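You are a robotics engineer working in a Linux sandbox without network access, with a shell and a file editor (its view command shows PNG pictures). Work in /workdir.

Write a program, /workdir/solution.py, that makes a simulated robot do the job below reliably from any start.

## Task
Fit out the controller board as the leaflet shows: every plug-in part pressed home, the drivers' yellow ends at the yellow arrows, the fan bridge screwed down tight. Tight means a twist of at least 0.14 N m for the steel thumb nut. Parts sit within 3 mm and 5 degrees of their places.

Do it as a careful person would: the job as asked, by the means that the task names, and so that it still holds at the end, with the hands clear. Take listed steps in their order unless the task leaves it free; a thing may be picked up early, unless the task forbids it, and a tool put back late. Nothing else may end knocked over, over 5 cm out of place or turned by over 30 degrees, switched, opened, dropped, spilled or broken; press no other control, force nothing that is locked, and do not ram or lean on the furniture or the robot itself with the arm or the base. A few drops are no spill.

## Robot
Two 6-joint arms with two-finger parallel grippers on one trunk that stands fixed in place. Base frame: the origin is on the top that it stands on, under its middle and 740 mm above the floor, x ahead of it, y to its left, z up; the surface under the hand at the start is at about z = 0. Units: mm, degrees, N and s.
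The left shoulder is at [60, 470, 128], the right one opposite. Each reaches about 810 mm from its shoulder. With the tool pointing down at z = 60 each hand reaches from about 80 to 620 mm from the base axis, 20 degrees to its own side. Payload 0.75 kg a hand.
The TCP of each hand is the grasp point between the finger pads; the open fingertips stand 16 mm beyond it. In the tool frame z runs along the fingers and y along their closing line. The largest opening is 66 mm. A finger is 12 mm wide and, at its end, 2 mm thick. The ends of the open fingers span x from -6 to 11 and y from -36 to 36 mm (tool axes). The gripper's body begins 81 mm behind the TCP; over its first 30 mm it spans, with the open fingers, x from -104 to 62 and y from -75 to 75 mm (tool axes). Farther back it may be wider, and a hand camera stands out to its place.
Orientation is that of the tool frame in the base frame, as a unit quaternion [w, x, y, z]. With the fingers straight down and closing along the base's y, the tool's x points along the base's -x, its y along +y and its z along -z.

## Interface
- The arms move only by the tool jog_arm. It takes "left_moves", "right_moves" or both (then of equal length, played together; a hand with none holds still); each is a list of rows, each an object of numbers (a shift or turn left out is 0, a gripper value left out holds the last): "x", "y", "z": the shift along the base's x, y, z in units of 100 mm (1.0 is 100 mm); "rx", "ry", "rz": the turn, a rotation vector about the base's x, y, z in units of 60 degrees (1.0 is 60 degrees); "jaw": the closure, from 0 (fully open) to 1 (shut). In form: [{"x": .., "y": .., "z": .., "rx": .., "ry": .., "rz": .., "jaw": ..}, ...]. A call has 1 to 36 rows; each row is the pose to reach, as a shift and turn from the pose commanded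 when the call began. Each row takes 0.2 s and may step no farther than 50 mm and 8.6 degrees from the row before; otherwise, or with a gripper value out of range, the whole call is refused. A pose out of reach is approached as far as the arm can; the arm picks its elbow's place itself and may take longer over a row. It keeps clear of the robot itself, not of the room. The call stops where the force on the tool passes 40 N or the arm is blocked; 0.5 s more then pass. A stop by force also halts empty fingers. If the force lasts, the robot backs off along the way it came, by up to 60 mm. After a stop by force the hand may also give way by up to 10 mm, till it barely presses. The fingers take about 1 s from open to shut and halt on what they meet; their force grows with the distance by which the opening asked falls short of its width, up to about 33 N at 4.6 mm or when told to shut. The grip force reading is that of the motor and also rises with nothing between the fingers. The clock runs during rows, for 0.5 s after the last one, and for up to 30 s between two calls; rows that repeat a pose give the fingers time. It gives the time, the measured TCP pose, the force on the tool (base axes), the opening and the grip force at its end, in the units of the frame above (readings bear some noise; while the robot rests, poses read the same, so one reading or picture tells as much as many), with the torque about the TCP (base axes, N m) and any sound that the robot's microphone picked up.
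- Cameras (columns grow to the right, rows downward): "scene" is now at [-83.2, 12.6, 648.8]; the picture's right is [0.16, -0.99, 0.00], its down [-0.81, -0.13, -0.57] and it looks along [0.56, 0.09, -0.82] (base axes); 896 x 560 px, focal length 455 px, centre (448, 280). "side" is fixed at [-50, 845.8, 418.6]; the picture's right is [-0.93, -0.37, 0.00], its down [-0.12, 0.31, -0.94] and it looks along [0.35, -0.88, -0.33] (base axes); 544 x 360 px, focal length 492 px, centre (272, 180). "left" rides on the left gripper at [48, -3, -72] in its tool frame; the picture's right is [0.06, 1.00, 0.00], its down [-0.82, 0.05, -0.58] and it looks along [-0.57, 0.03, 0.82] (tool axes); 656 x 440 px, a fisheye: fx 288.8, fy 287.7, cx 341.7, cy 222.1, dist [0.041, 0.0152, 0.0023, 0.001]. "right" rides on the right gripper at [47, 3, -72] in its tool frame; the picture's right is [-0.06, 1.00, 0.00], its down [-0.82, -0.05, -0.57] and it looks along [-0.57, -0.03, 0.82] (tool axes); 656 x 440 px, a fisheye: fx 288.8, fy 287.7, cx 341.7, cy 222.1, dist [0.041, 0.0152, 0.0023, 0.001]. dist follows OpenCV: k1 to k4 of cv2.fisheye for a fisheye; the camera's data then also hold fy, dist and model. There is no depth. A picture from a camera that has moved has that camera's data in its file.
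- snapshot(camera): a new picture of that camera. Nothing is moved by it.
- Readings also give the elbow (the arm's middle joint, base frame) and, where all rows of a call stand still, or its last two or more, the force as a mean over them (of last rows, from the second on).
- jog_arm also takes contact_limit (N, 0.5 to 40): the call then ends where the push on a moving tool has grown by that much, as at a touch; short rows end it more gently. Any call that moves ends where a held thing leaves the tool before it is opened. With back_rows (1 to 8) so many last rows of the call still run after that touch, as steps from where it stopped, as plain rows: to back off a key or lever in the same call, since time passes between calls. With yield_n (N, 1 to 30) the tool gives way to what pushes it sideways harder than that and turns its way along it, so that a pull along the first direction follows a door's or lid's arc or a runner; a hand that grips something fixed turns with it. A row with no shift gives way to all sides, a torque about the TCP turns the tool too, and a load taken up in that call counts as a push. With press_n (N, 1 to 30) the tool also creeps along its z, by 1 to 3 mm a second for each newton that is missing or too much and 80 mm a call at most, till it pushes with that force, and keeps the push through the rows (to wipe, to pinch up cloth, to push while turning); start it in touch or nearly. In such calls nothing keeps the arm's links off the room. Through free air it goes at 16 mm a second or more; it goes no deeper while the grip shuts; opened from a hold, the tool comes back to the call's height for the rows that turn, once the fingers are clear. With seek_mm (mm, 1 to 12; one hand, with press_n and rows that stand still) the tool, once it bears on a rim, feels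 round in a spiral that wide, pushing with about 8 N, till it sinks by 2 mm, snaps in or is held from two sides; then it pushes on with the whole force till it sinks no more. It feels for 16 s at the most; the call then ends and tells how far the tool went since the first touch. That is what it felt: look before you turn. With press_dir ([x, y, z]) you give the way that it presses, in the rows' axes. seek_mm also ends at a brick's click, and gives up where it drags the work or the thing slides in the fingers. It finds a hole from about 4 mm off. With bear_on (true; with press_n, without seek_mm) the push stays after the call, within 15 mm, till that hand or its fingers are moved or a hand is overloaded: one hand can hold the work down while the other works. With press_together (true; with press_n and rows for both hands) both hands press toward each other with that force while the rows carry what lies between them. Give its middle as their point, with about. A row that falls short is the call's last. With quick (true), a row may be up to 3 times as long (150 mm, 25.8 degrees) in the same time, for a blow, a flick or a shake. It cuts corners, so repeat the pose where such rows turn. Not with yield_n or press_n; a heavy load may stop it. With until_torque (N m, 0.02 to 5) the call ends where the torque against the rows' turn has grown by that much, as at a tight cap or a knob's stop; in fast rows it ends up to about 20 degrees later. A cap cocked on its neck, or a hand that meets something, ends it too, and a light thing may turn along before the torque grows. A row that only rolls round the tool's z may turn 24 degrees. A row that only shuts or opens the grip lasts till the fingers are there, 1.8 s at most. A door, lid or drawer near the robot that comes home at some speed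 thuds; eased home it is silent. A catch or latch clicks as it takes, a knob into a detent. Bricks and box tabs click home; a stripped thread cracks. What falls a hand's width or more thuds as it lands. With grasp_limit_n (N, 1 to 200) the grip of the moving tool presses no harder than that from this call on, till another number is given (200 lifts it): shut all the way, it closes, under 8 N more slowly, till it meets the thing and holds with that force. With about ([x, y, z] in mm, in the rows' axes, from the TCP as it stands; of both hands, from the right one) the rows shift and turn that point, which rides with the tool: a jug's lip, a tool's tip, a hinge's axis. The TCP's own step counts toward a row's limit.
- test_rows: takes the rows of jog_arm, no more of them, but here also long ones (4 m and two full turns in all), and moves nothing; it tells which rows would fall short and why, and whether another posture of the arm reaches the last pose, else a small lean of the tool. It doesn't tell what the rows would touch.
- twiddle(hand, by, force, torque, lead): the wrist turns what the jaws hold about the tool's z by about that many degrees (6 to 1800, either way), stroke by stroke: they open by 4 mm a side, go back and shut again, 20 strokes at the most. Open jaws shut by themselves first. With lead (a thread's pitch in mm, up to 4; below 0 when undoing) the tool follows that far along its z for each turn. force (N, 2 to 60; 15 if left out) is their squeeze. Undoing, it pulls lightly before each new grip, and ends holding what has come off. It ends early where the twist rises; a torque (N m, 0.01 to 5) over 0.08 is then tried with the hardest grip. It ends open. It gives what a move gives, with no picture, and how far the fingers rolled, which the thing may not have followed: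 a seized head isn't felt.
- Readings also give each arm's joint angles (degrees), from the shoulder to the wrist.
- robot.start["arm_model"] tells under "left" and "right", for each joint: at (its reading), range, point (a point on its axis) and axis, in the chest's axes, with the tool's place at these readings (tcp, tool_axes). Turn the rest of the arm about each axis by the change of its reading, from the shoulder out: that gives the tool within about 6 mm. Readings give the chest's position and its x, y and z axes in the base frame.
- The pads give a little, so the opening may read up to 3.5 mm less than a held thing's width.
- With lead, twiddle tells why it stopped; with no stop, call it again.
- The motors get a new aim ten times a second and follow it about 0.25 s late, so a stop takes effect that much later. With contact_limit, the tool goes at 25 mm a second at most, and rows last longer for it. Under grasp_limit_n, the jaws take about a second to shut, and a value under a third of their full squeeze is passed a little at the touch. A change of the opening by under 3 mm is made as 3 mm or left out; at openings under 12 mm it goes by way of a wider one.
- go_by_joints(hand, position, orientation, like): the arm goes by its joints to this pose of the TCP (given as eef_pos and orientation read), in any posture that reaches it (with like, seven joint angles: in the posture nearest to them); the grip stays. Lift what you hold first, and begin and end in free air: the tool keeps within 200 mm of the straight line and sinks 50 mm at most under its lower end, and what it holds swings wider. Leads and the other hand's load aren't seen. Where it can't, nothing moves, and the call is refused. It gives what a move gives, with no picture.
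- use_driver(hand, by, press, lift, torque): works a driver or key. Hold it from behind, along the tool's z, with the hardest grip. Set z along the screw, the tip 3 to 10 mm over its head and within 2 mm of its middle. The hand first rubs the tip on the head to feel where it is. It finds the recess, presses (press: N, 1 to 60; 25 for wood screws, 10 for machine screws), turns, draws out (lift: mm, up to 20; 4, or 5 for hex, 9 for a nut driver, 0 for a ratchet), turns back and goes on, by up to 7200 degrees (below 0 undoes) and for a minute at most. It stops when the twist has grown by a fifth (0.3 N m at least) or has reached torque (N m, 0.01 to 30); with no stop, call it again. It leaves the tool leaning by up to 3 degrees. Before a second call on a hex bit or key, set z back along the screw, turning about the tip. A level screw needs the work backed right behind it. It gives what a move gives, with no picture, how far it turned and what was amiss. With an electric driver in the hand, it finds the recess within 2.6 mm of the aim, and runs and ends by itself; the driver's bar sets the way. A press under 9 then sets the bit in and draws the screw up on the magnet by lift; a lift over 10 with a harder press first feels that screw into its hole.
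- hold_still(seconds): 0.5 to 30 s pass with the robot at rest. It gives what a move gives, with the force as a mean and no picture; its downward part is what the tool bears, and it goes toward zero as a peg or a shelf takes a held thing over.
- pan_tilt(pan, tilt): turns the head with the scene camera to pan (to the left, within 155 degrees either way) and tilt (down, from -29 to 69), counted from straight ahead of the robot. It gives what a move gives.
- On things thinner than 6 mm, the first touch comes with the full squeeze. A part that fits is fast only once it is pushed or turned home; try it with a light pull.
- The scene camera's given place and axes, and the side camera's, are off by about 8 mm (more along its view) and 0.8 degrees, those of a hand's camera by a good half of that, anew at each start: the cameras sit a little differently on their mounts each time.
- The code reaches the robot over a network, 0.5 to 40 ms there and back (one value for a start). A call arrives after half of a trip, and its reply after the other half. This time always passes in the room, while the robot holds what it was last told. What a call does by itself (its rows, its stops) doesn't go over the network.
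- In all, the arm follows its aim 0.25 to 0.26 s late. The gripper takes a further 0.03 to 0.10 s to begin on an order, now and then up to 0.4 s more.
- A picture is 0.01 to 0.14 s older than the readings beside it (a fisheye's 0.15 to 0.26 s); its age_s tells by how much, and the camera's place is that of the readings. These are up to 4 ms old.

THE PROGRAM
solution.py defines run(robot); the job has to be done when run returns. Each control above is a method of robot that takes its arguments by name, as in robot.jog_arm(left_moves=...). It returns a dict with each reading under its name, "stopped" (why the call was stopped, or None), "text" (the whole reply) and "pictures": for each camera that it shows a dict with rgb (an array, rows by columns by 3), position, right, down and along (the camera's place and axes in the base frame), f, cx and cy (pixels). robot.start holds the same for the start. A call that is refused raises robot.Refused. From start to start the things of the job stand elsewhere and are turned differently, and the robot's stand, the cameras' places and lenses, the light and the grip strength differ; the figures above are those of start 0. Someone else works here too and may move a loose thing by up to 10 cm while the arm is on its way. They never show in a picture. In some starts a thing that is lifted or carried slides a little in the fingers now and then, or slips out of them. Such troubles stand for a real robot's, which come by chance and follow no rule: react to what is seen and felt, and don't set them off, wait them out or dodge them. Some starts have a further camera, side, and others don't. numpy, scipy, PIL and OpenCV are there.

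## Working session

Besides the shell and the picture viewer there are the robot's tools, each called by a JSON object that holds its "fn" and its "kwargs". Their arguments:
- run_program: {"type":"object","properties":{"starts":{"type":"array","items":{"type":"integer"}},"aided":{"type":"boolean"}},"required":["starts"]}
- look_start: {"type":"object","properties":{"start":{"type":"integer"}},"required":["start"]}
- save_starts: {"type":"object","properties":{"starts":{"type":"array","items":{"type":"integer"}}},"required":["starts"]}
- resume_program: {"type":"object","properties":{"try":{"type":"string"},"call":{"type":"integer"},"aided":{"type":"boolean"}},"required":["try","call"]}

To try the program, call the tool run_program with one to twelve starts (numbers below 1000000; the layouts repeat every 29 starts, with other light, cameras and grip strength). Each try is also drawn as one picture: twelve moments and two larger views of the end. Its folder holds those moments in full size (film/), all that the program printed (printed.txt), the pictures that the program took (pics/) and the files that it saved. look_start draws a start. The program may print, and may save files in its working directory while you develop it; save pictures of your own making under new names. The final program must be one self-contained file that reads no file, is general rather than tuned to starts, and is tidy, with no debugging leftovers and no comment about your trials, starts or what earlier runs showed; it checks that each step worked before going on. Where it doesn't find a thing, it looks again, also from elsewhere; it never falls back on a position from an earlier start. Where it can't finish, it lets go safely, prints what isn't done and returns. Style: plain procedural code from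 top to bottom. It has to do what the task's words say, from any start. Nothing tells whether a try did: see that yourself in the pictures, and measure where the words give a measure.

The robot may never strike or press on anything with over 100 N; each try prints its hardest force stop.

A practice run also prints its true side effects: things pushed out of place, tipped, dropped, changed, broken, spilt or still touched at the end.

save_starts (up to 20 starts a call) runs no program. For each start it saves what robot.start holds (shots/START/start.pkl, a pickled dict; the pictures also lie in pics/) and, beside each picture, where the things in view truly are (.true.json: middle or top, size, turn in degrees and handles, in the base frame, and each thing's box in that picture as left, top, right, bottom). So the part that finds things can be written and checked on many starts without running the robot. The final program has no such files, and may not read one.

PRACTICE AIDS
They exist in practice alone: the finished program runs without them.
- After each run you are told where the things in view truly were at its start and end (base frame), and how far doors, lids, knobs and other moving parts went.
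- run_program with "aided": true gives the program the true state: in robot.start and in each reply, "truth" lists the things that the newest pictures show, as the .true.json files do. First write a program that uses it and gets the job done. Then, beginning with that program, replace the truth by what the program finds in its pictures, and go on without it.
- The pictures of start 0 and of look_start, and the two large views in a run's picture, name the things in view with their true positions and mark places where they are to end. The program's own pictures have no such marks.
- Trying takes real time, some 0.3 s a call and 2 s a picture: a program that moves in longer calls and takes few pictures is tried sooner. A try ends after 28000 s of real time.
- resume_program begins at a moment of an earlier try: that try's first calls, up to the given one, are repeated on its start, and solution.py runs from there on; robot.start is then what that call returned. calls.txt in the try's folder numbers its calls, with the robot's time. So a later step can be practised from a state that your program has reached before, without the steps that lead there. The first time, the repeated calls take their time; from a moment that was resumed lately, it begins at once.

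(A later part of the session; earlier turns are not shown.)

View /tmp/rev138.png

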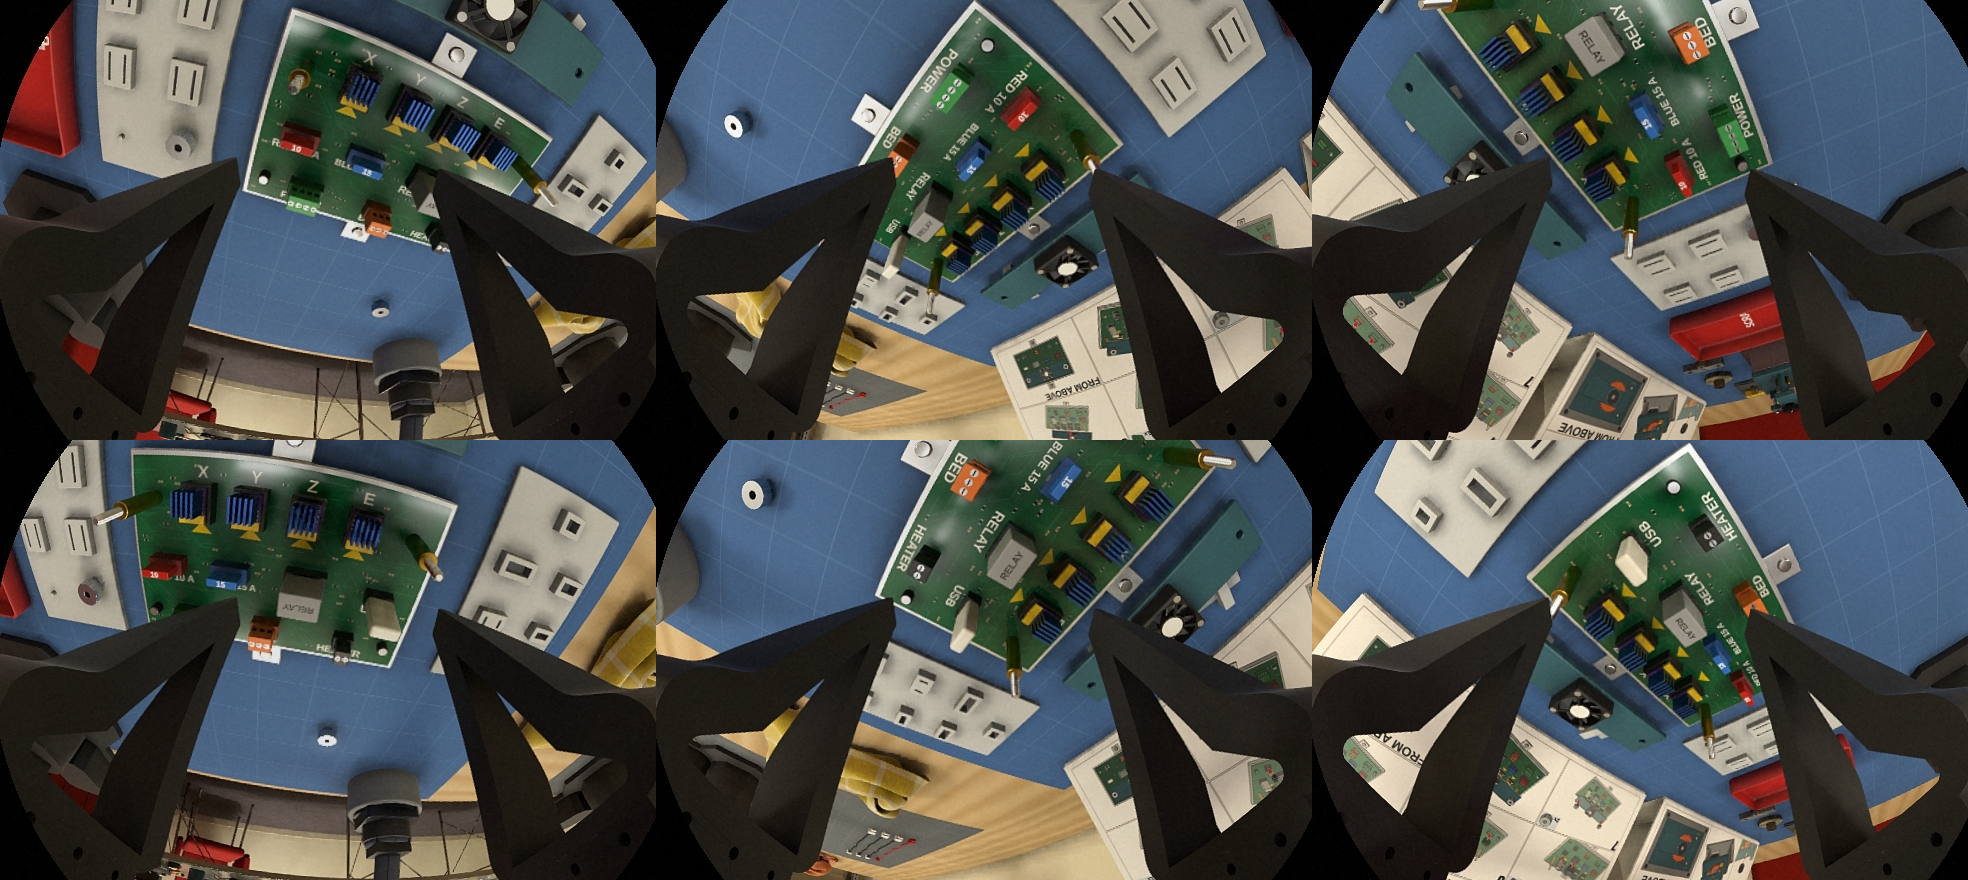

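```bash
cd /workdir && ls src && wc -l src/* && grep -n "comes_free" -r src && ls -d runs/03* | tr '\n' ' '; ls *.md *.txt 2>/dev/null; nproc
```

```text
a_geometry.py
b_models.py
c_arm.py
d_grid.py
e_edges.py
f_search.py
g_look.py
h_move.py
i_room.py
j_travel.py
k_find.py
k_survey.py
l_plan.py
m_act.py
n_fit.py
o_run.py
   227 src/a_geometry.py
   166 src/b_models.py
   146 src/c_arm.py
    77 src/d_grid.py
    84 src/e_edges.py
   273 src/f_search.py
   118 src/g_look.py
   151 src/h_move.py
   204 src/i_room.py
   117 src/j_travel.py
   250 src/k_find.py
    51 src/k_survey.py
   172 src/l_plan.py
   345 src/m_act.py
   239 src/n_fit.py
   181 src/o_run.py
  2801 total
src/m_act.py:221:def comes_free(job, arm, thing):
src/m_act.py:245:        if not comes_free(job, arm, thing):
runs/030_start10 runs/030_start11 runs/030_start12 runs/030_start13 runs/030_start14 runs/030_start15 runs/030_start16 runs/030_start17 runs/030_start18 runs/030_start19 runs/030_start20 runs/030_start9 runs/031_start21 runs/031_start22 runs/031_start23 runs/031_start24 runs/031_start25 runs/031_start26 runs/031_start27 runs/031_start28 runs/031_start29 runs/031_start43 runs/031_start44 runs/031_start63 runs/032_start21 runs/032_start26 runs/032_start63 runs/033_start21 runs/034_start26 runs/035_start63 runs/036_start26 runs/037_start63 runs/038_start30 runs/038_start31 runs/038_start32 runs/038_start33 runs/038_start35 runs/038_start36 runs/038_start37 runs/038_start38 runs/038_start39 runs/038_start40 runs/038_start41 runs/038_start42 runs/039_start100 runs/039_start101 runs/039_start102 runs/039_start103 runs/039_start104 runs/039_start105 runs/039_start106 runs/039_start107 runs/039_start108 runs/039_start109 runs/039_start110 runs/039_start111 NOTES.md
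good_040.py.txt
o11.txt
o2.txt
o3.txt
o8.txt
2
```

```bash
cd /workdir && grep -n "^def \|^class " solution.py | cut -c1-150
```

```text
18:def pose(turn=np.eye(3), place=(0, 0, 0)):
25:def shift(x, y, z):
29:def turn_by(vector):
33:def turn_about(axis, degrees):
37:def turn_vector(turn):
41:def angle_between(a, b):
46:def distance(a, b):
50:def unit(vector):
55:def frame(z, x):
62:def carry(matrix, points):
66:def nudged(matrix, step):
71:def step_between(a, b):
77:def loft(lower, upper, paint, role="solid"):
82:def box(xs, ys, zs, paint, role="solid"):
87:def block(x, y, length, width, zs, paint, role="solid"):
91:def prism(corners, zs, paint, role="solid"):
95:def cylinder(x, y, radius, zs, paint, role="solid", sides=12):
101:def solid_faces(solid):
113:def planes_of(solids):
131:def in_batches(function, size, *columns):
136:def clearance(bounds, points):
145:def make_shape(solids, spacing):
171:def cast(bounds, eye, rays):
191:def project(lens, points):
202:def pixel_rays(lens, pixels):
212:def pixels_of(view, points):
216:def sample(image, pixels, outside=0):
226:def blur(image, sigma):
257:def socket_solids(x, y, length, width, heights, paint, slots):
264:def board_solids():
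284:def driver_holder_solids():
293:def plug_holder_solids():
305:def bridge_solids():
312:def rest_solids():
316:def tray_solids():
321:def leaflet_solids():
327:def bench_solids():
332:def finger_solids(side):
341:def driver_solids():
351:def fuse_solids(paint):
355:def relay_solids():
359:def stick_solids():
363:def plug_solids(paint, width):
371:def nut_solids():
388:def make_thing(kind, place):
392:def centre_of(thing):
407:def read_tool(reply, hand):
412:def read_camera(picture):
417:def make_arm(start, hand):
437:def chain(arm, joints):
448:def joints_for(arm, tools, like):
465:def wrapped(degrees):
469:def sags(joints):
475:def joint_errors(arm, joints):
479:def true_foot(arm):
483:def true_mount(arm):
487:def model_camera(arm, joints):
496:def calibrate(arm, rounds):
509:def local_fix(arm, camera):
517:def tool_at(arm, joints=None):
523:def joints_to(arm, tools, like):
532:def joint_room(arm, joints):
538:def fingers_at(tool, gap):
547:def mat_mask(image):
553:def grid_marks(view):
584:def grid_lock(view, marks, spread):
607:def grid_terms(camera, marks, origin):
624:def trace(things, eye, rays):
643:def visible_edges(view, thing, others):
669:def edge_terms(view, place, edges, reach):
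699:def tapered(misses, width):
708:def paint_table():
725:def colour_cells(colours):
733:def background_odds(cells, paints, error=1.5):
742:def paint_evidence(cells, background, paint):
755:def sphere_points(count):
765:def aspects(kind):
790:def make_patch(view, centre, known, scale=1):
817:def patch_maps(patch, kind, softness):
826:def quick_scores(kind, patches, maps, turns, middles):
845:def lowest_points(kind, turns, middles):
850:def evolve(kind, patches, turns, middles, stages, freedom=np.eye(6)):
870:def likely_poses(kind, patches, centre):
877:def nearby_poses(kind, patches, guess, freedom=np.eye(6)):
883:def likeness(kind, first, second):
892:def refine(thing, views, known, reaches=(3, 2, 1.5, 1.2), prior=np.diag(np.repeat([3, 0.15], 3) ** -2.0), anchor=None):
913:def exact_score(thing, patches):
924:def judged(kind, places, views, known, patches, **options):
938:def end_for_end(thing):
945:def right_way_up(thing, views, known, patches):
953:def rests(thing, known):
961:def fit_part(kind, centre, views, known, guesses=(), least_colour=-np.inf):
979:def field_of_view(height, width, x, y, radius):
985:def make_view(picture, camera):
1000:def edges_met(view, thing):
1005:def locate(view, doubt, origin, board, others):
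1036:def look(job, arm):
1062:def other_arm(job, arm):
1066:def in_hands(job, arm):
1073:def find_fingers(arm, views):
1100:def take_reply(job, reply):
1109:def between(first, last, share):
1113:def play(job, arm, commands, jaw=None, **options):
1135:def resting_command(arm):
1140:def send_joints(job, arm, aim):
1153:def rejoin(job, arm):
1159:def swing(job, arm, joints, rest=True):
1172:def learn_leads(arm, first, wanted, sides, noise=0.08):
1187:def drive(job, arm, path, jaw=None, holds=2, touching=False, **options):
1202:def line_path(arm, joints, tool, step):
1212:def tip_miss(arm, tool):
1216:def settle(job, arm, tool, within, tries=4):
1230:def glide(job, arm, tool, step=12, **options):
1235:def set_jaws(job, arm, opening):
1249:def skin(solids, spacing):
1273:def finger_points(gaps, reach=100):
1279:def carry_each(poses, points):
1283:def relief(things):
1303:def headroom(heights, points):
1309:def side_room(maps, points):
1317:def hand_headroom(maps, tools, gap, carried=np.zeros((0, 3))):
1322:def opening_headroom(maps, tool):
1327:def own_room(arm, tools):
1334:def arm_room(arm, tools):
1339:def hands_apart(tool, gap, tools, gaps, reach=45):
1350:def bodies_apart(tool, tools):
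1357:def forearm_apart(arm, tools):
1382:def select(record, index):
1386:def room_on_part(shape, tools, widths):
1394:def grips_of(kind):
1425:def rough_grips(kind):
1437:def turning_grips():
1450:def obstacle(solids, place):
1454:def ramp(xs, ys, zs, inset):
1459:def surroundings(job, board):
1471:def room_maps(job, *without):
1476:def carried_points(arm):
1480:def way_is_clear(job, arm, maps, stops):
1499:def route(job, arm, maps, goal):
1512:def travel(job, arm, maps, goal):
1523:def follow(job, arm, stops):
1534:def go_home(job, arm, maps):
1539:def viewing_poses(arm, target, reach, headings, slopes, raised=15):
1547:def look_at(job, arm, maps, target, reach, heading, slope=20, earlier=()):
1569:def ground_at(height):
1573:def open_pixels(view):
1583:def ground_evidence(views, paint, height):
1596:def footprint(solids, place, size, corner):
1604:def best_place(evidence, solids, taken=(), yaws=range(-90, 90, 3)):
1620:def best_fit(things, views, known, prior):
1628:def view_worth(view, point):
1636:def place_of_board(views):
1640:def work_area(job, things):
1655:def find_bridge(job, views, known, guesses=()):
1671:def find_fixtures(job, views):
1710:def expectation(view, known):
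1720:def part_evidence(views, known, kinds):
1736:def peaks(evidence, allowed, count):
1745:def best_views(views, point, count):
1757:def overlaps(thing, others):
1763:def sticks_in_holders(views, known):
1776:def fits_at(kind, spots, views, known):
1782:def is_phantom(job, thing):
1788:def find_parts(job, views, wanted):
1819:def glance(job):
1829:def survey(job, arm, place, turn):
1838:def first_survey(job):
1851:def take_stock(job, views):
1866:def opening_for(widths, spare):
1870:def slants(tools):
1874:def reach_room(arm, tools):
1879:def finger_room(maps, tools, gaps):
1886:def body_headroom(maps, tools):
1892:def usable_grips(arm, maps, places, grips, steepest):
1913:def fitting_grips(job, maps, kind, goals):
1931:def direct_plan(job, maps, thing, finals):
1942:def meeting_poses():
1948:def meeting_places(job, maps, giver, taker):
1963:def takers_for(giver, width, finals):
1978:def distinct(grips, count):
1982:def handover_plan(job, maps, thing, finals):
1996:def moving_plan(job, maps, thing):
2007:def resting_places(job, arm, maps):
2037:def report(job, news):
2041:def known_but(job, thing=None):
2045:def forget(job, thing):
2049:def close_views(job, point, turns=(-100, 0, 100), reach=135, slope=22):
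2064:def same_way_round(thing, like):
2071:def squared_up(thing, goal, views, known):
2081:def inspect(job, thing, goal=None):
2106:def search_near(job, kind, point):
2115:def in_tool_axes(tool, diagonal):
2120:def still_holds(arm):
2124:def gap_fits(arm, width):
2128:def measure_held(job, arm, own, others):
2151:def side_views(job, maps, target):
2165:def show_held(job):
2177:def sight_bridge(job, arm):
2189:def hover(job, arm, maps, tool, way):
2199:def withdraw(job, arm, way):
2209:def open_hand(job, arm, opening=FULL_GAP):
2216:def reach_for(job, arm, thing, grip, known, spread):
2242:def comes_free(job, arm, thing):
2256:def take_up(job, arm, thing, grip):
2278:def leave(job, arm):
2285:def let_go(job, arm, spare=8):
2294:def lay_down(job, arm):
2307:def put_away(job, arm):
2317:def meet(job, maps, finals):
2332:def hand_over(job, finals):
2369:def push(job, arm, tool, force, rows=8):
2381:def bear_down(job, arm, tool):
2396:def ease_off(job, arm):
2400:def handiest(job, tools, gap):
2407:def line_up(job, arm, goal, heights):
2425:def part_miss(arm, goal):
2429:def lower(job, arm, goal, height):
2435:def enter(job, arm, goal, rim, width, nudge=0):
2446:def plug_in(job, arm, goal):
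2456:def set_on_studs(job, arm, goal):
2465:def set_on_stud(job, arm, goal):
2473:def lift_out(job, arm, goal):
2480:def spin(job, arm, axis):
2489:def tighten(job, seat):
2523:def goal_for_held(job, goals):
2533:def put_in_place(job, goals):
2554:def press_home(job, thing, goal):
2574:def nearest_goal(thing, goals):
2578:def misfit(thing, goals):
2588:def task_list(board):
2600:def loose(job, kind):
2607:def look_again(job):
2614:def best_plan(job, thing, goals):
2626:def fetch(job, kind, goals):
2655:def is_home(job, thing, goals, checks):
2667:def do_task(job, kind, goals):
2696:def is_done(job, kind, goals):
2700:def review(job, hidden=()):
2714:def work_through(job, tasks):
2719:def begin(robot):
2725:def stand_down(job):
2736:def run(robot):
```

```bash
cd /workdir && cat src/m_act.py
```

```text
# ---------------------------------------------------------------- looking closely

SQUARE = np.diag(np.array([0.3, 0.3, 3, 0.004, 0.004, 0.004]) ** -2)


def report(job, news):
    print(f"{job.reply['t']:5.0f} s  {news}")


def known_but(job, thing=None):
    return [job.board] + [other for other in job.things if other is not thing]


def forget(job, thing):
    job.things = [other for other in job.things if other is not thing]


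def close_views(job, point, turns=(-100, 0, 100), reach=135, slope=22):
    """Views of a point from several sides, by the nearer hand. Other sides and the other hand make up for those not to be had."""
    arms, maps, views = sorted(job.arms.values(), key=lambda arm: (45 - point[1]) * arm.shoulder[1]), room_maps(job), []
    for number, (arm, turn) in enumerate(itertools.product(arms, (*turns, -50, 50, -160, 160))):
        if number >= len(turns) and len(views) > 2:
            break
        outward = np.degrees(np.arctan2(point[1] - arm.shoulder[1], point[0] - arm.shoulder[0]))
        for further in (0, 40, 95):
            view = look_at(job, arm, maps, point, reach + further, outward + turn, slope, views)
            if view:
                views.append(view)
                break
    return views


def same_way_round(thing, like):
    """The stick looks alike both ways round, so it keeps the way that it is known to have."""
    if thing.kind == "memory stick":
        thing.pose = min((thing.pose, thing.pose @ HALF_TURN), key=lambda place: angle_between(place, like))
    return thing


def squared_up(thing, goal, views, known):
    """A part at its socket is taken to stand square in it, unless the views clearly speak against that."""
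    square = make_thing(thing.kind, goal)
    square.met = refine(square, views, known, prior=SQUARE)
    if square.met > max(thing.met - 0.065, 0.27):
        square.trust = max(thing.trust, LEAST_TRUST)
        return square
    return thing


def inspect(job, thing, goal=None):
    """Measures a thing's pose in close views; goal is given if it should be there. Returns it, or None if it is not found."""
    centre, known = centre_of(thing), known_but(job, thing)
    views = close_views(job, centre, reach=190 if thing.kind == "bridge" else 135)
    forget(job, thing)
    if len(views) > 1:
        if thing.kind == "bridge":
            found = find_bridge(job, views, known, [thing.pose])
        else:
            found = same_way_round(fit_part(thing.kind, centre, views, known, [thing.pose]), thing.pose)
        if thing.kind == "memory stick":
            found = next((stick for stick in sticks_in_holders(views, known) if distance(stick.pose, thing.pose) < 8), found)
        upside_down = found.pose[2, 2] < -0.9 and found.met > 0.55 * FAINTNESS.get(thing.kind, 1)
        if goal is not None and thing.kind != "bridge" and not upside_down:
            found = squared_up(found, goal, views, known)
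        log(job, "inspect", thing.kind, "trust %.2f met %.2f" % (found.trust, found.met), check(job, found), shots=(views, found, known))  # dev
        if found.trust > (0.05 if goal is None else 0.01):
            job.things.append(found)
            return found
    if getattr(thing, "trust", 1) > SURE_TRUST or goal is not None:
        job.lost_at = centre
    elif len(views) > 1:
        job.phantoms.append(thing)
    return None


def search_near(job, kind, point):
    """Looks for a part round the point where it was last known to be."""
    views, found = close_views(job, np.r_[point[:2], 10], (-135, -45, 45, 135), 230 if kind == "bridge" else 200, 18), []
    if len(views) > 1:
        found = [find_bridge(job, views, known_but(job))] if kind == "bridge" else find_parts(job, views, [kind])
        found = [thing for thing in found if thing.trust > LEAST_TRUST]
    log(job, "search near", point.round(), [(thing.kind, "%.2f" % thing.trust, check(job, thing)) for thing in found])  # dev
    job.things += found


def in_tool_axes(tool, diagonal):
    axes = np.kron(np.eye(2), tool[:3, :3])
    return axes @ np.diag(diagonal) @ axes.T


def still_holds(arm):
    return arm.gap > 1.5


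def gap_fits(arm, width):
    return still_holds(arm) and width - 3.5 < arm.gap < width + 1


def measure_held(job, arm, own, others):
    """Measures how a part lies between the fingers, from the hand's own view and those of the other hand."""
    held, known, views = arm.held, known_but(job), [own, *others]
    for view in others:
        view.fingers = view.fingers + own.fingers
    guess = own.tool @ held.in_hand
    middle = carry(guess, held.shape.middle)
    patches = [make_patch(view, middle, known) for view in views]
    guesses = [guess, *nearby_poses(held.kind, patches, guess, in_tool_axes(own.tool, [1, 0, 1, 0, 1, 0]))]
    prior = in_tool_axes(own.tool, np.array([3, 0.5, 3, 0.03, 0.4, 0.03]) ** -2)
    found = judged(held.kind, guesses, views, known, patches, prior=prior, anchor=guess)
    if found.met < 0.4 or not gap_fits(arm, held.width):
        turned = judged(held.kind, likely_poses(held.kind, patches, middle), views, known, patches)
        if turned.met > found.met + 0.1:
            found, held.width = same_way_round(turned, guess), arm.gap + 1
    found = right_way_up(found, views, known, patches)
    log(job, "held", arm.hand, "met %.2f trust %.2f gap %.1f" % (found.met, found.trust, arm.gap), "moved", deg(step_between(held.in_hand, inverse(own.tool) @ found.pose)), check(job, found, True), shots=(views, found, known))  # dev
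    if found.met < 0.25:
        return False
    refine(found, [own], known, (1.5, 1.2), np.diag(np.repeat([0.25, 0.003], 3) ** -2.0))
    held.in_hand = inverse(own.tool) @ found.pose
    return True


def side_views(job, maps, target):
    """The right hand's views of a part in the left one, from both sides of the line along which the fingers close."""
    right, tool, views = job.arms["right"], tool_at(job.arms["left"]), []
    for angle in (-28, 28):
        sight = tool[:3, :3] @ turn_about(Z, angle) @ turn_about(X, 10) @ Y
        tools = np.array([pose(frame(sight, X) @ turn_about(Z, roll) @ turn_about(X, -15), target - 145 * sight)
                          for roll in range(-60, 75, 15)]) @ right.grip
        joints = joints_to(right, tools, UPRIGHT_WRIST)
        rooms = np.min([joint_room(right, joints), hand_headroom(maps, tools, right.gap), bodies_apart(tool, tools) - 10], 0)
        if any(rooms[index] > 3 and travel(job, right, maps, joints[index]) for index in np.argsort(-rooms)[:3]):
            views.append(look(job, right))
    return views


def show_held(job):
    """Holds the part in the left hand out to the right hand's camera and measures it. Returns whether that worked."""
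    left, right, maps = job.arms["left"], job.arms["right"], room_maps(job)
    turn = turn_about(Z, 75) @ turn_about(Y, 42) @ frame(-Z, Y)
    if not travel(job, left, maps, joints_to(left, pose(turn, (250, 15, 130) - turn @ TIP), UPRIGHT_WRIST)) \
            or not still_holds(left):
        return False
    others = side_views(job, maps, carry(tool_at(left) @ left.held.in_hand, left.held.shape.middle))
    go_home(job, right, maps)
    return bool(others) and measure_held(job, left, look(job, left), others)


def sight_bridge(job, arm):
    """Measures how the bridge lies between the fingers. Returns whether it is there."""
    view = look(job, arm)
    bridge = make_thing("bridge", view.tool @ arm.held.in_hand)
    prior = in_tool_axes(view.tool, np.array([2, 0.3, 1.5, 0.02, 0.25, 0.02]) ** -2)
    met = refine(bridge, [view], known_but(job), (10, 7, 5, 3, 2, 1.5, 1.2), prior)
    log(job, "held bridge met %.2f gap %.1f" % (met, arm.gap), "moved", deg(step_between(arm.held.in_hand, inverse(view.tool) @ bridge.pose)), shots=([view], bridge, known_but(job)))  # dev
    arm.held.in_hand = inverse(view.tool) @ bridge.pose
    return met > 0.2 and still_holds(arm)


# ---------------------------------------------------------------- taking up, laying down and passing on

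def hover(job, arm, maps, tool, way):
    """Travels to a pose that lies off tool along way, as near as is clear of things."""
    for back in (STANDOFF * 0.6, STANDOFF, STANDOFF * 1.5, STANDOFF * 2):
        start = shift(*(back * way)) @ tool
        if arm_room(arm, start) > 0 and hand_headroom(maps, start, arm.gap, carried_points(arm)) > 6 \
                and travel(job, arm, maps, joints_to(arm, start, UPRIGHT_WRIST)):
            return True
    log(job, "no way to hover", arm.hand)  # dev
    return False


def withdraw(job, arm, way):
    """Moves the tool straight along way till it is clear of things, if empty with room to open. Returns whether it got away."""
    tool, maps = tool_at(arm), room_maps(job)
    ends = [shift(*(back * way)) @ tool for back in (30, 45, 60, 80)]
    ends = [end for end in ends if joint_room(arm, joints_to(arm, end, arm.joints)) > -12]
    clear = [end for end in ends
             if (hand_headroom(maps, end, arm.gap, carried_points(arm)) if arm.held else opening_headroom(maps, end)) > 11]
    return bool(ends) and glide(job, arm, (clear + ends[-1:])[0], 8, touching=True) and distance(tool, tool_at(arm)) > 10


def open_hand(job, arm, opening=FULL_GAP):
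    """Opens an empty hand, raising it first if things are in the fingers' way."""
    if abs(arm.gap - opening) > 3 and opening_headroom(room_maps(job), tool_at(arm)) < 5:
        withdraw(job, arm, Z)
    set_jaws(job, arm, opening)


def reach_for(job, arm, thing, grip, known, spread):
    """Closes in on a thing from a little way off, following it in the hand's pictures, and grips it. Returns whether it holds."""
    prior, anchor = np.diag(np.repeat(spread, 3) ** -2.0), thing.pose
    for back in (11, 0):
        view = look(job, arm)
        thing.met = refine(thing, [view], known, prior=prior, anchor=anchor)
        log(job, "reach", arm.hand, back, "met %.2f" % thing.met, deg(step_between(anchor, thing.pose)), "fix", deg(arm.fix.step), shots=([view], thing, known))  # dev
        if thing.met < 0.16:
            return False
        tool = thing.pose @ grip.tools @ shift(0, 0, -back)
        if back:
            set_jaws(job, arm, grip.openings)
        if not (glide(job, arm, tool, 8 if back else 2.5, touching=not back) and settle(job, arm, tool, 0.6, 3)):
            return False
    settle(job, arm, tool, 2, 4)
    log(job, "at grip", tool[:3, :3].T @ tip_miss(arm, tool), "gap", arm.gap, "F", job.reply[arm.hand + "_contact_force"])  # dev
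    if norm(tip_miss(arm, tool) @ tool[:3, :3] - Z) > 3.6:
        return False
    set_jaws(job, arm, 0)
    log(job, "shut", arm.gap, "of", grip.widths)  # dev
    if not gap_fits(arm, grip.widths):
        set_jaws(job, arm, grip.openings)
        return False
    in_hand = inverse(grip.tools)
    in_hand[[0, 2], 3] = (inverse(tool_at(arm)) @ thing.pose)[[0, 2], 3]
    arm.held = Record(kind=thing.kind, shape=thing.shape, width=grip.widths, in_hand=in_hand)
    return True


def comes_free(job, arm, thing):
    """Lifts a gripped part a little if it reaches into a holder's pocket. Returns whether the holder stays down."""
    points = carry(thing.pose, thing.shape.edges.points)
    for holder in [other for other in job.things if "holder" in other.kind]:
        if clearance(holder.shape.bulk, carry(inverse(holder.pose), points)).min() < -2:
            glide(job, arm, shift(0, 0, 10) @ tool_at(arm), 3, touching=True)
            views, known = [look(job, arm)], known_but(job, holder)
            lying = best_fit([make_thing(holder.kind, holder.pose)], views, known, ON_THE_MAT)
            hanging = best_fit([make_thing(holder.kind, shift(0, 0, 9) @ holder.pose)], views, known, FREE)
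            rise = (hanging.pose @ inverse(holder.pose) @ thing.pose - thing.pose)[2, 3]
            log(job, "holder lying %.2f hanging %.2f rise %.1f" % (lying.met, hanging.met, rise), shots=(views, lying, known))  # dev
            return rise < 5 or hanging.met < max(lying.met + 0.15, 0.44)
    return True


def take_up(job, arm, thing, grip):
    """Lifts a thing with this grip. Returns whether the hand has it."""
    tool = thing.pose @ grip.tools
    open_hand(job, arm)
    if not hover(job, arm, room_maps(job), tool, -tool[:3, 2]):
        return False
    if reach_for(job, arm, thing, grip, known_but(job, thing), (0.6, 0.015)):
        forget(job, thing)
        gripped = tool_at(arm)
        if not comes_free(job, arm, thing):
            job.jams += 1
            report(job, f"The {thing.kind} is stuck in its holder.")
        elif withdraw(job, arm, Z) and still_holds(arm):
            return True
        log(job, "lift failed", arm.gap)  # dev
        if still_holds(arm):
            glide(job, arm, gripped, 4, touching=True)
            set_jaws(job, arm, grip.openings)
        job.things.append(thing)
    leave(job, arm)
    return False


def leave(job, arm):
    """Draws the empty hand back and opens it."""
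    arm.held = None
    withdraw(job, arm, -tool_at(arm)[:3, 2])
    open_hand(job, arm)


def let_go(job, arm, spare=8):
    """Opens the hand. What it held is noted where it is left."""
    thing = make_thing(arm.held.kind, tool_at(arm) @ arm.held.in_hand)
    set_jaws(job, arm, opening_for(max(arm.held.width, arm.gap), spare))
    job.things.append(thing)
    leave(job, arm)
    return thing


def lay_down(job, arm):
    """Lays what a hand holds on a free spot of the mat."""
    maps = room_maps(job)
    for place in resting_places(job, arm, maps):
        tool = place @ inverse(arm.held.in_hand)
        if still_holds(arm) and hover(job, arm, maps, tool, Z):
            look(job, arm)
            glide(job, arm, shift(0, 0, 6) @ tool, 8)
            glide(job, arm, tool, 2, touching=True)
            log(job, "lay down", place[:3, 3], "up", place[2, :3], "slant %.0f" % slants(tool), tip_miss(arm, tool))  # dev
            job.free_spots.append(centre_of(let_go(job, arm)))
            return
    log(job, "nowhere to lay down")  # dev


def put_away(job, arm):
    """Lays down what a hand holds. If that has slipped out, it has to be looked for below the hand."""
    if still_holds(arm):
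        lay_down(job, arm)
    if arm.held and not still_holds(arm):
        job.lost_at = carry(tool_at(arm), TIP)
        report(job, f"The {arm.held.kind} has slipped out of the {arm.hand} hand.")
        log(job, "SLIPPED OUT", job.lost_at)  # dev
        leave(job, arm)


def meet(job, maps, finals):
    """Brings the hands to where the left one can take the part from the right one. Returns its grip, or None."""
    left, right = job.arms["left"], job.arms["right"]
    giver = inverse(right.held.in_hand)
    takers = takers_for(giver, right.held.width, distinct(finals, 300))
    for index in range(min(len(takers.worths), 8)):
        grip = select(takers, index)
        for place in meeting_places(job, maps, giver, grip.tools):
            if still_holds(right) and travel(job, right, maps, joints_to(right, place @ giver, UPRIGHT_WRIST)):
                stations = [joints_to(left, place @ grip.tools @ shift(0, 0, -back), UPRIGHT_WRIST)
                            for back in (STANDOFF, 80, 120)]
                log(job, "meeting", place[:3, 3], "slants", slants(tool_at(right)).round(), slants(place @ grip.tools).round(), "worth %.2f hold %.2f" % (grip.worths, grip.holds))  # dev
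                if any(joint_room(left, joints) > 0 and travel(job, left, maps, joints) for joints in stations):
                    return select(takers, [index])
                log(job, "taker has no way")  # dev


def hand_over(job, finals):
    """Passes the part in the right hand to the left one. Returns whether the left one has it."""
    left, right, maps = job.arms["left"], job.arms["right"], room_maps(job)
    open_hand(job, left, 40)
    for _ in range(3):
        grips = meet(job, maps, finals)
        if grips is None or not still_holds(right) or not measure_held(job, right, look(job, right), [look(job, left)]):
            break
        part = make_thing(right.held.kind, tool_at(right) @ right.held.in_hand)
        if len(takers_for(inverse(right.held.in_hand), right.held.width, grips).worths) \
                and norm(np.cross(tip_miss(left, part.pose @ grips.tools[0]), (part.pose @ grips.tools[0])[:3, 2])) < 12:
            grip = select(grips, 0)
            grip.openings = opening_for(grip.widths, 6)
            if not reach_for(job, left, part, grip, known_but(job) + fingers_at(tool_at(right), right.gap), (0.8, 0.012)):
                withdraw(job, left, -tool_at(left)[:3, 2])
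                set_jaws(job, left, 40)
                continue
            set_jaws(job, right, opening_for(right.held.width, 8))
            right.held = None
            ends = tool_at(right) @ np.array([shift(0, 0, -back) for back in (STANDOFF, 70, 90)])
            glide(job, right, ends[max(np.sum(arm_room(right, ends) > 2) - 1, 0)], 10, holds=0)
            go_home(job, right, maps)
            set_jaws(job, right, FULL_GAP)
            return True
        go_home(job, left, maps)
    go_home(job, left, maps)
    set_jaws(job, left, FULL_GAP)
    return False
```

```bash
cd /workdir && cat src/o_run.py src/n_fit.py
```

```text
# ---------------------------------------------------------------- the job

def task_list(board):
    """The leaflet's steps in order: each part's kind and the poses that it may end in."""
    tasks = [("driver", [board @ shift(x, y, SOCKET_TOP)]) for x, y in DRIVER_SOCKETS]
    for kind in ("blue fuse", "red fuse", "relay", "memory stick", "green plug", "orange plug", "black plug"):
        goal = board @ shift(*SOCKETS[kind], SOCKET_TOP)
        tasks.append((kind, [goal] if kind == "memory stick" else [goal, goal @ HALF_TURN]))
    bridge = board @ shift(POSTS[0][0], 0, POST_TOP)
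    tasks.append(("bridge", [bridge, bridge @ HALF_TURN]))
    return tasks + [("nut", [board @ pose(turn_about(Z, turn), (x, y, SEAT_HEIGHT)) for turn in range(0, 360, 30)])
                    for x, y in POSTS]


def loose(job, kind):
    """The parts of a kind that are not fitted yet: first those that stand upright and have given no trouble."""
    things = [thing for thing in job.things if thing.kind == kind and not any(thing is other for other in job.fitted)]
    return sorted(things, key=lambda thing: 3 * sum(norm(centre_of(thing) - spot) < 12 for spot in job.troubles)
                  - thing.pose[2, 2] - getattr(thing, "trust", 1))


def look_again(job):
    report(job, "Looking over the whole mat again.")
    job.surveys += 1
    turn = 25 * job.surveys % 90 - 40
    take_stock(job, [view for arm in job.arms.values() for view in survey(job, arm, job.board.pose, turn)])


def best_plan(job, thing, goals):
    """How to take a part: straight to its place, by way of the right hand, or first to a free spot. None if there is no way."""
    maps = room_maps(job, thing)
    finals = fitting_grips(job, maps, thing.kind, goals)
    plan = direct_plan(job, maps, thing, finals)
    if (plan is None or plan.worth < 2) and thing.kind != "bridge":
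        plan = max(filter(None, [plan, handover_plan(job, maps, thing, finals)]), key=lambda plan: plan.worth, default=None)
    if plan is None or (plan.worth < 1.1 and not any(norm(centre_of(thing) - spot) < 12 for spot in job.free_spots)):
        plan = moving_plan(job, maps, thing) or plan
    return plan


def fetch(job, kind, goals):
    """One step toward having a part of this kind in the left hand, held so that it can be put home."""
    right = job.arms["right"]
    if right.held:
        if not hand_over(job, fitting_grips(job, room_maps(job), kind, goals)):
            report(job, f"Could not pass the {kind} to the left hand.")
            log(job, "handover failed")  # dev
            put_away(job, right)
        return
    if job.lost_at is not None:
        point, job.lost_at = job.lost_at, None
        search_near(job, kind, point)
    if not loose(job, kind):
        look_again(job)
        return
    thing = inspect(job, loose(job, kind)[0])
    if thing is None:
        return
    plan = best_plan(job, thing, goals)
    if plan is None:
        log(job, "no plan")  # dev
        checkpoint(job, "no plan", thing=thing)  # dev
        job.troubles.append(centre_of(thing))
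        return
    log(job, "plan", plan.arm.hand, "aside" * plan.aside, "worth %.2f hold %.2f margin %.1f slant %.0f width %.1f" % (plan.worth, plan.pick.holds, plan.pick.margins, slants(plan.pick.at), plan.pick.widths), "up", thing.pose[2, :3])  # dev
    if not take_up(job, plan.arm, thing, plan.pick):
        report(job, f"Could not take up the {kind}.")
        log(job, "take failed")  # dev
        job.troubles.append(centre_of(thing))
        plan.arm.failures.append(plan.pick.at)
    elif plan.aside:
        put_away(job, plan.arm)


def is_home(job, thing, goals, checks):
    """Turns a nut tight, or looks whether a part is home, pressing it first after a failed check. Returns it if all is well."""
    if thing.kind == "nut":
        return thing if tighten(job, goals[0]) else None
    felt = press_home(job, thing, nearest_goal(thing, goals)) if checks and thing.kind != "bridge" else 0
    found = inspect(job, thing, nearest_goal(thing, goals) if abs(felt) < 2 else None)
    if found is None:
        return None
    aside, up, turn = misfit(found, goals)
    log(job, "SEAT", thing.kind, "felt %.1f aside %.1f up %.1f turn %.1f" % (felt, aside, up, turn), check(job, found, True))  # dev
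    return found if aside < 2 and up < 0.5 + 0.12 * checks and turn < 2.5 + 0.5 * checks else None


def do_task(job, kind, goals):
    """Works on one step of the leaflet till it is done. Returns whether it is."""
    left, checks, troubles, jams = job.arms["left"], 0, len(job.troubles), job.jams
    checkpoint(job, "task " + kind); log(job, "=== task", len(job.fitted), kind)  # dev
    for arm in job.arms.values():
        arm.bumps = []
    for _ in range(24):
        placed = [thing for thing in loose(job, kind) if np.all(np.less(misfit(thing, goals), (3, 8, 10)))]
        if left.held:
            checks = 0
            if not put_in_place(job, goals):
                report(job, f"Could not bring the {kind} to its place.")
                log(job, "put failed")  # dev
                put_away(job, left)
        elif placed and checks < 5:
            thing = is_home(job, placed[0], goals, checks)
            checks += 1
            if thing:
                job.fitted.append(thing)
                report(job, f"The {kind} is {'tight' if kind == 'nut' else 'home'}.")
                return True
        elif job.jams > jams + 2:
            break
        elif len(job.troubles) > troubles + 1 and not job.arms["right"].held:
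            troubles = len(job.troubles)
            look_again(job)
        else:
            fetch(job, kind, goals)
    return False


def is_done(job, kind, goals):
    return any(thing.kind == kind and misfit(thing, goals)[0] < 5 for thing in job.fitted)


def review(job, hidden=()):
    """Looks over the fitted parts, but for some hidden kinds. Any that no longer seems to sit right counts as loose again."""
    views = [view for y in (45, -45) for view in close_views(job, carry(job.board.pose, (0, y, 25)), (-110, 0, 110), 175, 25)]
    for thing in [thing for thing in job.fitted if thing.kind not in hidden]:
        goals = next(goals for kind, goals in job.tasks if kind == thing.kind and misfit(thing, goals)[0] < 5)
        near, known, seen = best_views(views, centre_of(thing), 4), known_but(job, thing), make_thing(thing.kind, thing.pose)
        if len(near) > 1:
            seen.met, seen.trust = refine(seen, near, known), 1
            seen = squared_up(seen, nearest_goal(thing, goals), near, known)
            log(job, "review", thing.kind, "met %.2f" % seen.met, np.round(misfit(seen, goals), 1), check(job, seen), shots=(near, seen, known))  # dev
            if seen.met < 0.27 * FAINTNESS.get(thing.kind, 1) or np.any(np.greater(misfit(seen, goals), (2, 0.9, 4))):
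                job.fitted = [other for other in job.fitted if other is not thing]
                report(job, f"The {thing.kind} may no longer sit right.")


def work_through(job, tasks):
    """Does those of the steps that are not done, in their order. Returns whether all are."""
    return all(is_done(job, kind, goals) or do_task(job, kind, goals) for kind, goals in tasks)


def begin(robot):
    arms = {hand: make_arm(robot.start, hand) for hand in ("left", "right")}
    return Record(robot=robot, arms=arms, reply=robot.start, grid=None, board=None, surroundings=[], things=[], fitted=[],
                  tasks=[], troubles=[], free_spots=[], phantoms=[], surveys=0, jams=0, lost_at=None)


def stand_down(job):
    """Lays down what the hands still hold and takes them clear of the work."""
    for arm in job.arms.values():
        if arm.held:
            put_away(job, arm)
    for arm in job.arms.values():
        if not go_home(job, arm, room_maps(job)):
            withdraw(job, arm, Z)
            go_home(job, arm, room_maps(job))


def run(robot):
    job = begin(robot)
    try:
        views = first_survey(job)
        job.tasks = task_list(job.board.pose)
        take_stock(job, views)
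        pickle.dump(dict(views=[slim(v) for v in views], truth=job.robot.truth), open("survey.pkl", "wb"))  # dev
        del views
        plugging = [task for task in job.tasks if task[0] not in ("bridge", "nut")]
        if work_through(job, plugging):
            review(job)
            if work_through(job, job.tasks):
                review(job, ("driver", "bridge", "nut"))
                work_through(job, job.tasks)
    except Exception as trouble:
        print(f"Had to stop: {trouble!r}")
        open("log.txt", "a").write("EXC " + __import__("traceback").format_exc())  # dev
    stand_down(job)
    undone = [kind for kind, goals in job.tasks if not is_done(job, kind, goals)] if job.tasks else ["all"]
    print("Not done: " + ", ".join(undone) if undone else "The board is fitted out.")


# ---------------------------------------------------------------- putting parts home

JOINT_STIFFNESS = np.array([65, 400, 340, 15, 55, 15])
SEAT_HEIGHT, HARDEST_PUSH = POST_TOP + 6, 32
THREAD_PITCH, STROKE, TIGHT_TWIST = 0.8, 275, 0.22


def push(job, arm, tool, force, rows=8):
    """Takes the tool to a pose, aiming each joint on by what it takes to press against this force there."""
    first, goal = arm.joints, joints_to(arm, tool, arm.joints)
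    at, points, axes = chain(arm, goal)
    torques = np.cross(axes, carry(at, TIP) - points) @ -force / 1000
    sides = np.sign(torques) * (np.abs(torques) > 0.2)
    aim = goal + arm.leads[:, 0] + sides * arm.leads[:, 1] + np.degrees(torques / JOINT_STIFFNESS)
    start = first + arm.leads[:, 0]
    reply = play(job, arm, [chain(arm, start + (aim - start) * min(1, k / rows))[0] for k in range(1, rows + 4)])
    open("push.txt", "a").write(repr([np.round(v, 3).tolist() for v in (force, aim - arm.joints, arm.leads[:, 0], arm.joints, reply[arm.hand + "_contact_force"], reply[arm.hand + "_torque"])]) + "\n")  # dev
    return reply


def bear_down(job, arm, tool):
    """Presses down toward a pose, harder step by step and evening out the sideways push, till the tool goes no deeper."""
    asked, last = 12.0 * Z, np.inf
    for _ in range(8):
        reply = push(job, arm, tool, asked)
        miss, felt = tip_miss(arm, tool), np.array(reply[arm.hand + "_contact_force"])
        log(job, "push %.0f" % asked[2], miss, "F", felt, "asked", asked, "gap", arm.gap, sounds(job))  # dev
        if reply["stopped"] or felt[2] > HARDEST_PUSH or miss[2] < -2.5 \
                or (miss[2] < 1.2 and last - miss[2] < 0.15 and felt[2] > 20):
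            break
        asked[2] += np.clip(1.2 * (HARDEST_PUSH + 1 - felt[2]), 3, 10)
        asked[:2] += np.clip(0.8 * (miss[:2] - felt[:2]), -5, 5)
        last = miss[2]
    ease_off(job, arm)


def ease_off(job, arm):
    play(job, arm, [resting_command(arm)])


def handiest(job, tools, gap):
    """The index of the tool pose that the left hand has most room for, among things and in its joints."""
    arm = job.arms["left"]
    among_things = side_room(room_maps(job), carry_each(tools, finger_points(gap)))
    return np.argmax(np.minimum(reach_room(arm, tools), 40) + 3 * among_things)


def line_up(job, arm, goal, heights):
    """Brings the held part down to each height over its goal in turn, by the hand's pictures. Returns whether it got there."""
    for height in heights:
        if arm.held.kind == "bridge":
            sight_bridge(job, arm)
        else:
            look(job, arm)
        if not still_holds(arm):
            return False
        tool = shift(0, 0, height) @ goal @ inverse(arm.held.in_hand)
        way = distance(tool, tool_at(arm))
        if way > 2 and not glide(job, arm, tool, 8 if way > 8 else 1.5):
            return False
        if not settle(job, arm, tool, 0.35 if height == heights[-1] else 0.8, 4) and job.reply["stopped"]:
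            return False
        log(job, "lined", height, tip_miss(arm, tool), "%.1f deg" % angle_between(tool_at(arm), tool), "fix", deg(arm.fix.step))  # dev
    return True


def part_miss(arm, goal):
    return (tool_at(arm) @ arm.held.in_hand)[:3, 3] - goal[:3, 3]


def lower(job, arm, goal, height):
    """Lowers the held part toward a height over its goal; the arm gives way if it lands sooner. Returns the height reached."""
    glide(job, arm, shift(0, 0, height) @ goal @ inverse(arm.held.in_hand), 1.2, touching=True)
    log(job, "lowered to %.1f" % height, part_miss(arm, goal), "F", job.reply["left_contact_force"], sounds(job))  # dev
    return part_miss(arm, goal)[2]


def enter(job, arm, goal, rim, width, nudge=0):
    """Lowers the held part past the height of a rim, feeling round if it lands on it. Returns whether it is past."""
    if lower(job, arm, goal, rim - 4) > rim - 2 and nudge:
        push(job, arm, shift(0, 0, rim - 4) @ goal @ inverse(arm.held.in_hand), nudge * Z)
        log(job, "nudged", part_miss(arm, goal), job.reply["left_contact_force"])  # dev
    if part_miss(arm, goal)[2] > rim - 2:
        play(job, arm, [arm.command] * 10, press_n=10, seek_mm=width, press_dir=[0, 0, -1])
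        look(job, arm)
        log(job, "looked", part_miss(arm, goal))  # dev
    miss = part_miss(arm, goal)
    return still_holds(arm) and miss[2] < rim - 1.5 and norm(miss[:2]) < 3.5


def plug_in(job, arm, goal):
    """Pushes the held part into its socket. Returns whether it is in."""
    pins = -arm.held.shape.corners[:, 2].min()
    if not line_up(job, arm, goal, (pins + 4, pins + 1.2)) or not enter(job, arm, goal, pins, 3, 4):
        return False
    bear_down(job, arm, shift(*(0.5 * part_miss(arm, goal) * [1, 1, 0])) @ goal @ inverse(arm.held.in_hand))
    look(job, arm)
    log(job, "pushed", part_miss(arm, goal))  # dev
    return part_miss(arm, goal)[2] < pins - 2.2


def set_on_studs(job, arm, goal):
    """Lowers the held bridge over its studs. Returns whether it lies on the posts."""
    studs = STUD_TOP - POST_TOP
    if not line_up(job, arm, goal, (studs + 5, studs + 2, studs + 1.5)):
        return False
    checkpoint(job, "lined bridge", goal=goal)  # dev
    return enter(job, arm, goal, studs, 2) and sight_bridge(job, arm) \
        and lower(job, arm, goal, studs - 8) < studs - 6 and lower(job, arm, goal, -1) < 2


def set_on_stud(job, arm, goal):
    """Slides the held nut over its stud down to the thread. Returns whether it is there."""
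    stud = STUD_TOP - SEAT_HEIGHT
    if not line_up(job, arm, goal, (stud + 4, stud + 1.2)):
        return False
    checkpoint(job, "lined nut", goal=goal)  # dev
    return enter(job, arm, goal, stud, 3) and lower(job, arm, goal, 3.5) < stud - 4.5


def lift_out(job, arm, goal):
    """Draws the held part straight up from its place. Returns whether it came."""
    height = {"bridge": STUD_TOP - POST_TOP, "nut": STUD_TOP - SEAT_HEIGHT}.get(arm.held.kind, 8) + 4
    glide(job, arm, shift(0, 0, height - part_miss(arm, goal)[2]) @ tool_at(arm), 2, touching=True)
    log(job, "lifted out", part_miss(arm, goal), "F", job.reply["left_contact_force"], "gap", arm.gap)  # dev
    return part_miss(arm, goal)[2] > height - 6


def spin(job, arm, axis):
    """One stroke that turns the tool clockwise about an upright axis, bearing down a little. It ends where the twist rises."""
    first, path = tool_at(arm), [arm.joints]
    for angle in np.linspace(0, STROKE, 35)[1:]:
        screw = pose(turn_about(-Z, angle), -Z * (THREAD_PITCH * angle / 360 + min(1, angle / 45)))
        path.append(joints_to(arm, shift(*axis) @ screw @ shift(*-axis) @ first, path[-1]))
    return drive(job, arm, path[1:], holds=0, until_torque=0.1)


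def tighten(job, seat):
    """Turns the nut on a stud down, stroke by stroke, and then tight. Returns whether it took the full twist down there."""
    arm, turned, seated, tight = job.arms["left"], 0, False, False
    tool = pose(frame(-Z, X), seat[:3, 3] + (6.5 + TIP[2]) * Z)
    tool = tool @ pose(turn_about(Z, joints_to(arm, tool, UPRIGHT_WRIST)[5] - STROKE / 2))
    open_hand(job, arm, 29)
    if not hover(job, arm, room_maps(job), tool, Z):
        return False
    for height in (16, 0):
        look(job, arm)
        glide(job, arm, shift(0, 0, height) @ tool, 6)
    look(job, arm)
    for _ in range(16):
        settle(job, arm, tool, 0.5, 3)
        set_jaws(job, arm, 0)
        if not 15 < arm.gap < 21:
            break
        if seated:
            reply = take_reply(job, job.robot.twiddle(hand="left", by=60, force=30, lead=THREAD_PITCH, torque=TIGHT_TWIST))
            rejoin(job, arm)
            seated, tight = False, "torque" in (reply["stopped"] or "")
            log(job, "twiddle", reply["stopped"], tip_miss(arm, tool), check(job, make_thing("nut", seat), True))  # dev
        else:
            first = arm.joints[5]
            seated = bool(spin(job, arm, seat[:3, 3])["stopped"])
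            turned += first - arm.joints[5]
            log(job, "stroke %.0f" % turned, seated, carry(tool_at(arm), Z * TIP[2]) - seat[:3, 3], "gap", arm.gap, "q", arm.joints.round())  # dev
        if tight:
            break
        set_jaws(job, arm, 28)
        swing(job, arm, joints_to(arm, tool, arm.joints))
    set_jaws(job, arm, 29)
    leave(job, arm)
    return tight


def goal_for_held(job, goals):
    """The goal that the left hand can best bring its part to as it holds it, or None if it needs another grip."""
    arm = job.arms["left"]
    tools = np.array(goals) @ inverse(arm.held.in_hand)
    index = handiest(job, tools, arm.held.width + 4)
    room = side_room(room_maps(job), carry(tools[index], finger_points(arm.held.width)))
    log(job, "goal slant %.0f room %.1f" % (slants(tools[index]), room))  # dev
    if slants(tools[index]) < (12 if arm.held.kind == "nut" else 42) and room > -2 and reach_room(arm, tools[index]) > 0:
        return goals[index]


def put_in_place(job, goals):
    """Brings the part in the left hand to its place and leaves it there. Returns whether it did."""
    arm = job.arms["left"]
    fit = {"bridge": set_on_studs, "nut": set_on_stud}.get(arm.held.kind, plug_in)
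    for _ in range(3):
        if not (sight_bridge(job, arm) if arm.held.kind == "bridge" else show_held(job)):
            break
        goal = goal_for_held(job, goals)
        if goal is None or not hover(job, arm, room_maps(job), shift(0, 0, 12) @ goal @ inverse(arm.held.in_hand), Z):
            break
        if fit(job, arm, goal) or (still_holds(arm) and not lift_out(job, arm, goal)):
            thing = let_go(job, arm, 5)
            thing.pose = goal
            log(job, "left", check(job, thing, True))  # dev
            return True
        arm.failures.append(goal @ inverse(arm.held.in_hand))
        if not still_holds(arm):
            break
        withdraw(job, arm, Z)
    return False


def press_home(job, thing, goal):
    """Presses on the top of a part that stands in its socket, with the fingertips shut. Returns how high over home it felt it."""
    arm, top, reach = job.arms["left"], GRIP_BLOCKS[thing.kind][0][2][1], 0.3 * np.ptp(thing.shape.corners[:, :2], axis=0)
    high_side = np.r_[np.clip(90 * thing.pose[2, :2], -reach, reach), top]
    turns = [turn_about(Z, angle) @ frame(-Z, tool_at(arm)[:3, 0]) for angle in (0, 45, -45, 90, -90, 135, -135, 180)]
    tools = np.array([pose(turn, carry(thing.pose, high_side) - turn @ TIP) for turn in turns])
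    tool, height = tools[handiest(job, shift(0, 0, 4) @ tools, 0)], np.inf
    if hover(job, arm, room_maps(job), shift(0, 0, 8) @ tool, Z):
        set_jaws(job, arm, 0)
        look(job, arm)
        glide(job, arm, shift(0, 0, 4) @ tool, 8)
        settle(job, arm, shift(0, 0, 4) @ tool, 0.6, 2)
        glide(job, arm, shift(0, 0, -1) @ tool, 1.5, touching=True)
        tool = pose(tool[:3, :3], carry(goal, high_side) - tool[:3, :3] @ TIP)
        bear_down(job, arm, tool)
        height = tip_miss(arm, tool)[2]
        log(job, "eased %.1f" % height, tip_miss(arm, tool), "F", job.reply["left_contact_force"])  # dev
        leave(job, arm)
    return height


def nearest_goal(thing, goals):
    return min(goals, key=lambda goal: angle_between(goal, thing.pose))


def misfit(thing, goals):
    """How far a thing is from the nearest of its goals: sideways and upward in mm, and in degrees."""
    goal = nearest_goal(thing, goals)
    offset = carry(thing.pose, (0, 0, 3)) - carry(goal, (0, 0, 3))
    tilt = np.degrees(np.arccos(min(1, thing.pose[:3, 2] @ goal[:3, 2])))
    return norm(offset[:2]), offset[2], tilt if thing.kind == "nut" else angle_between(goal, thing.pose)
```

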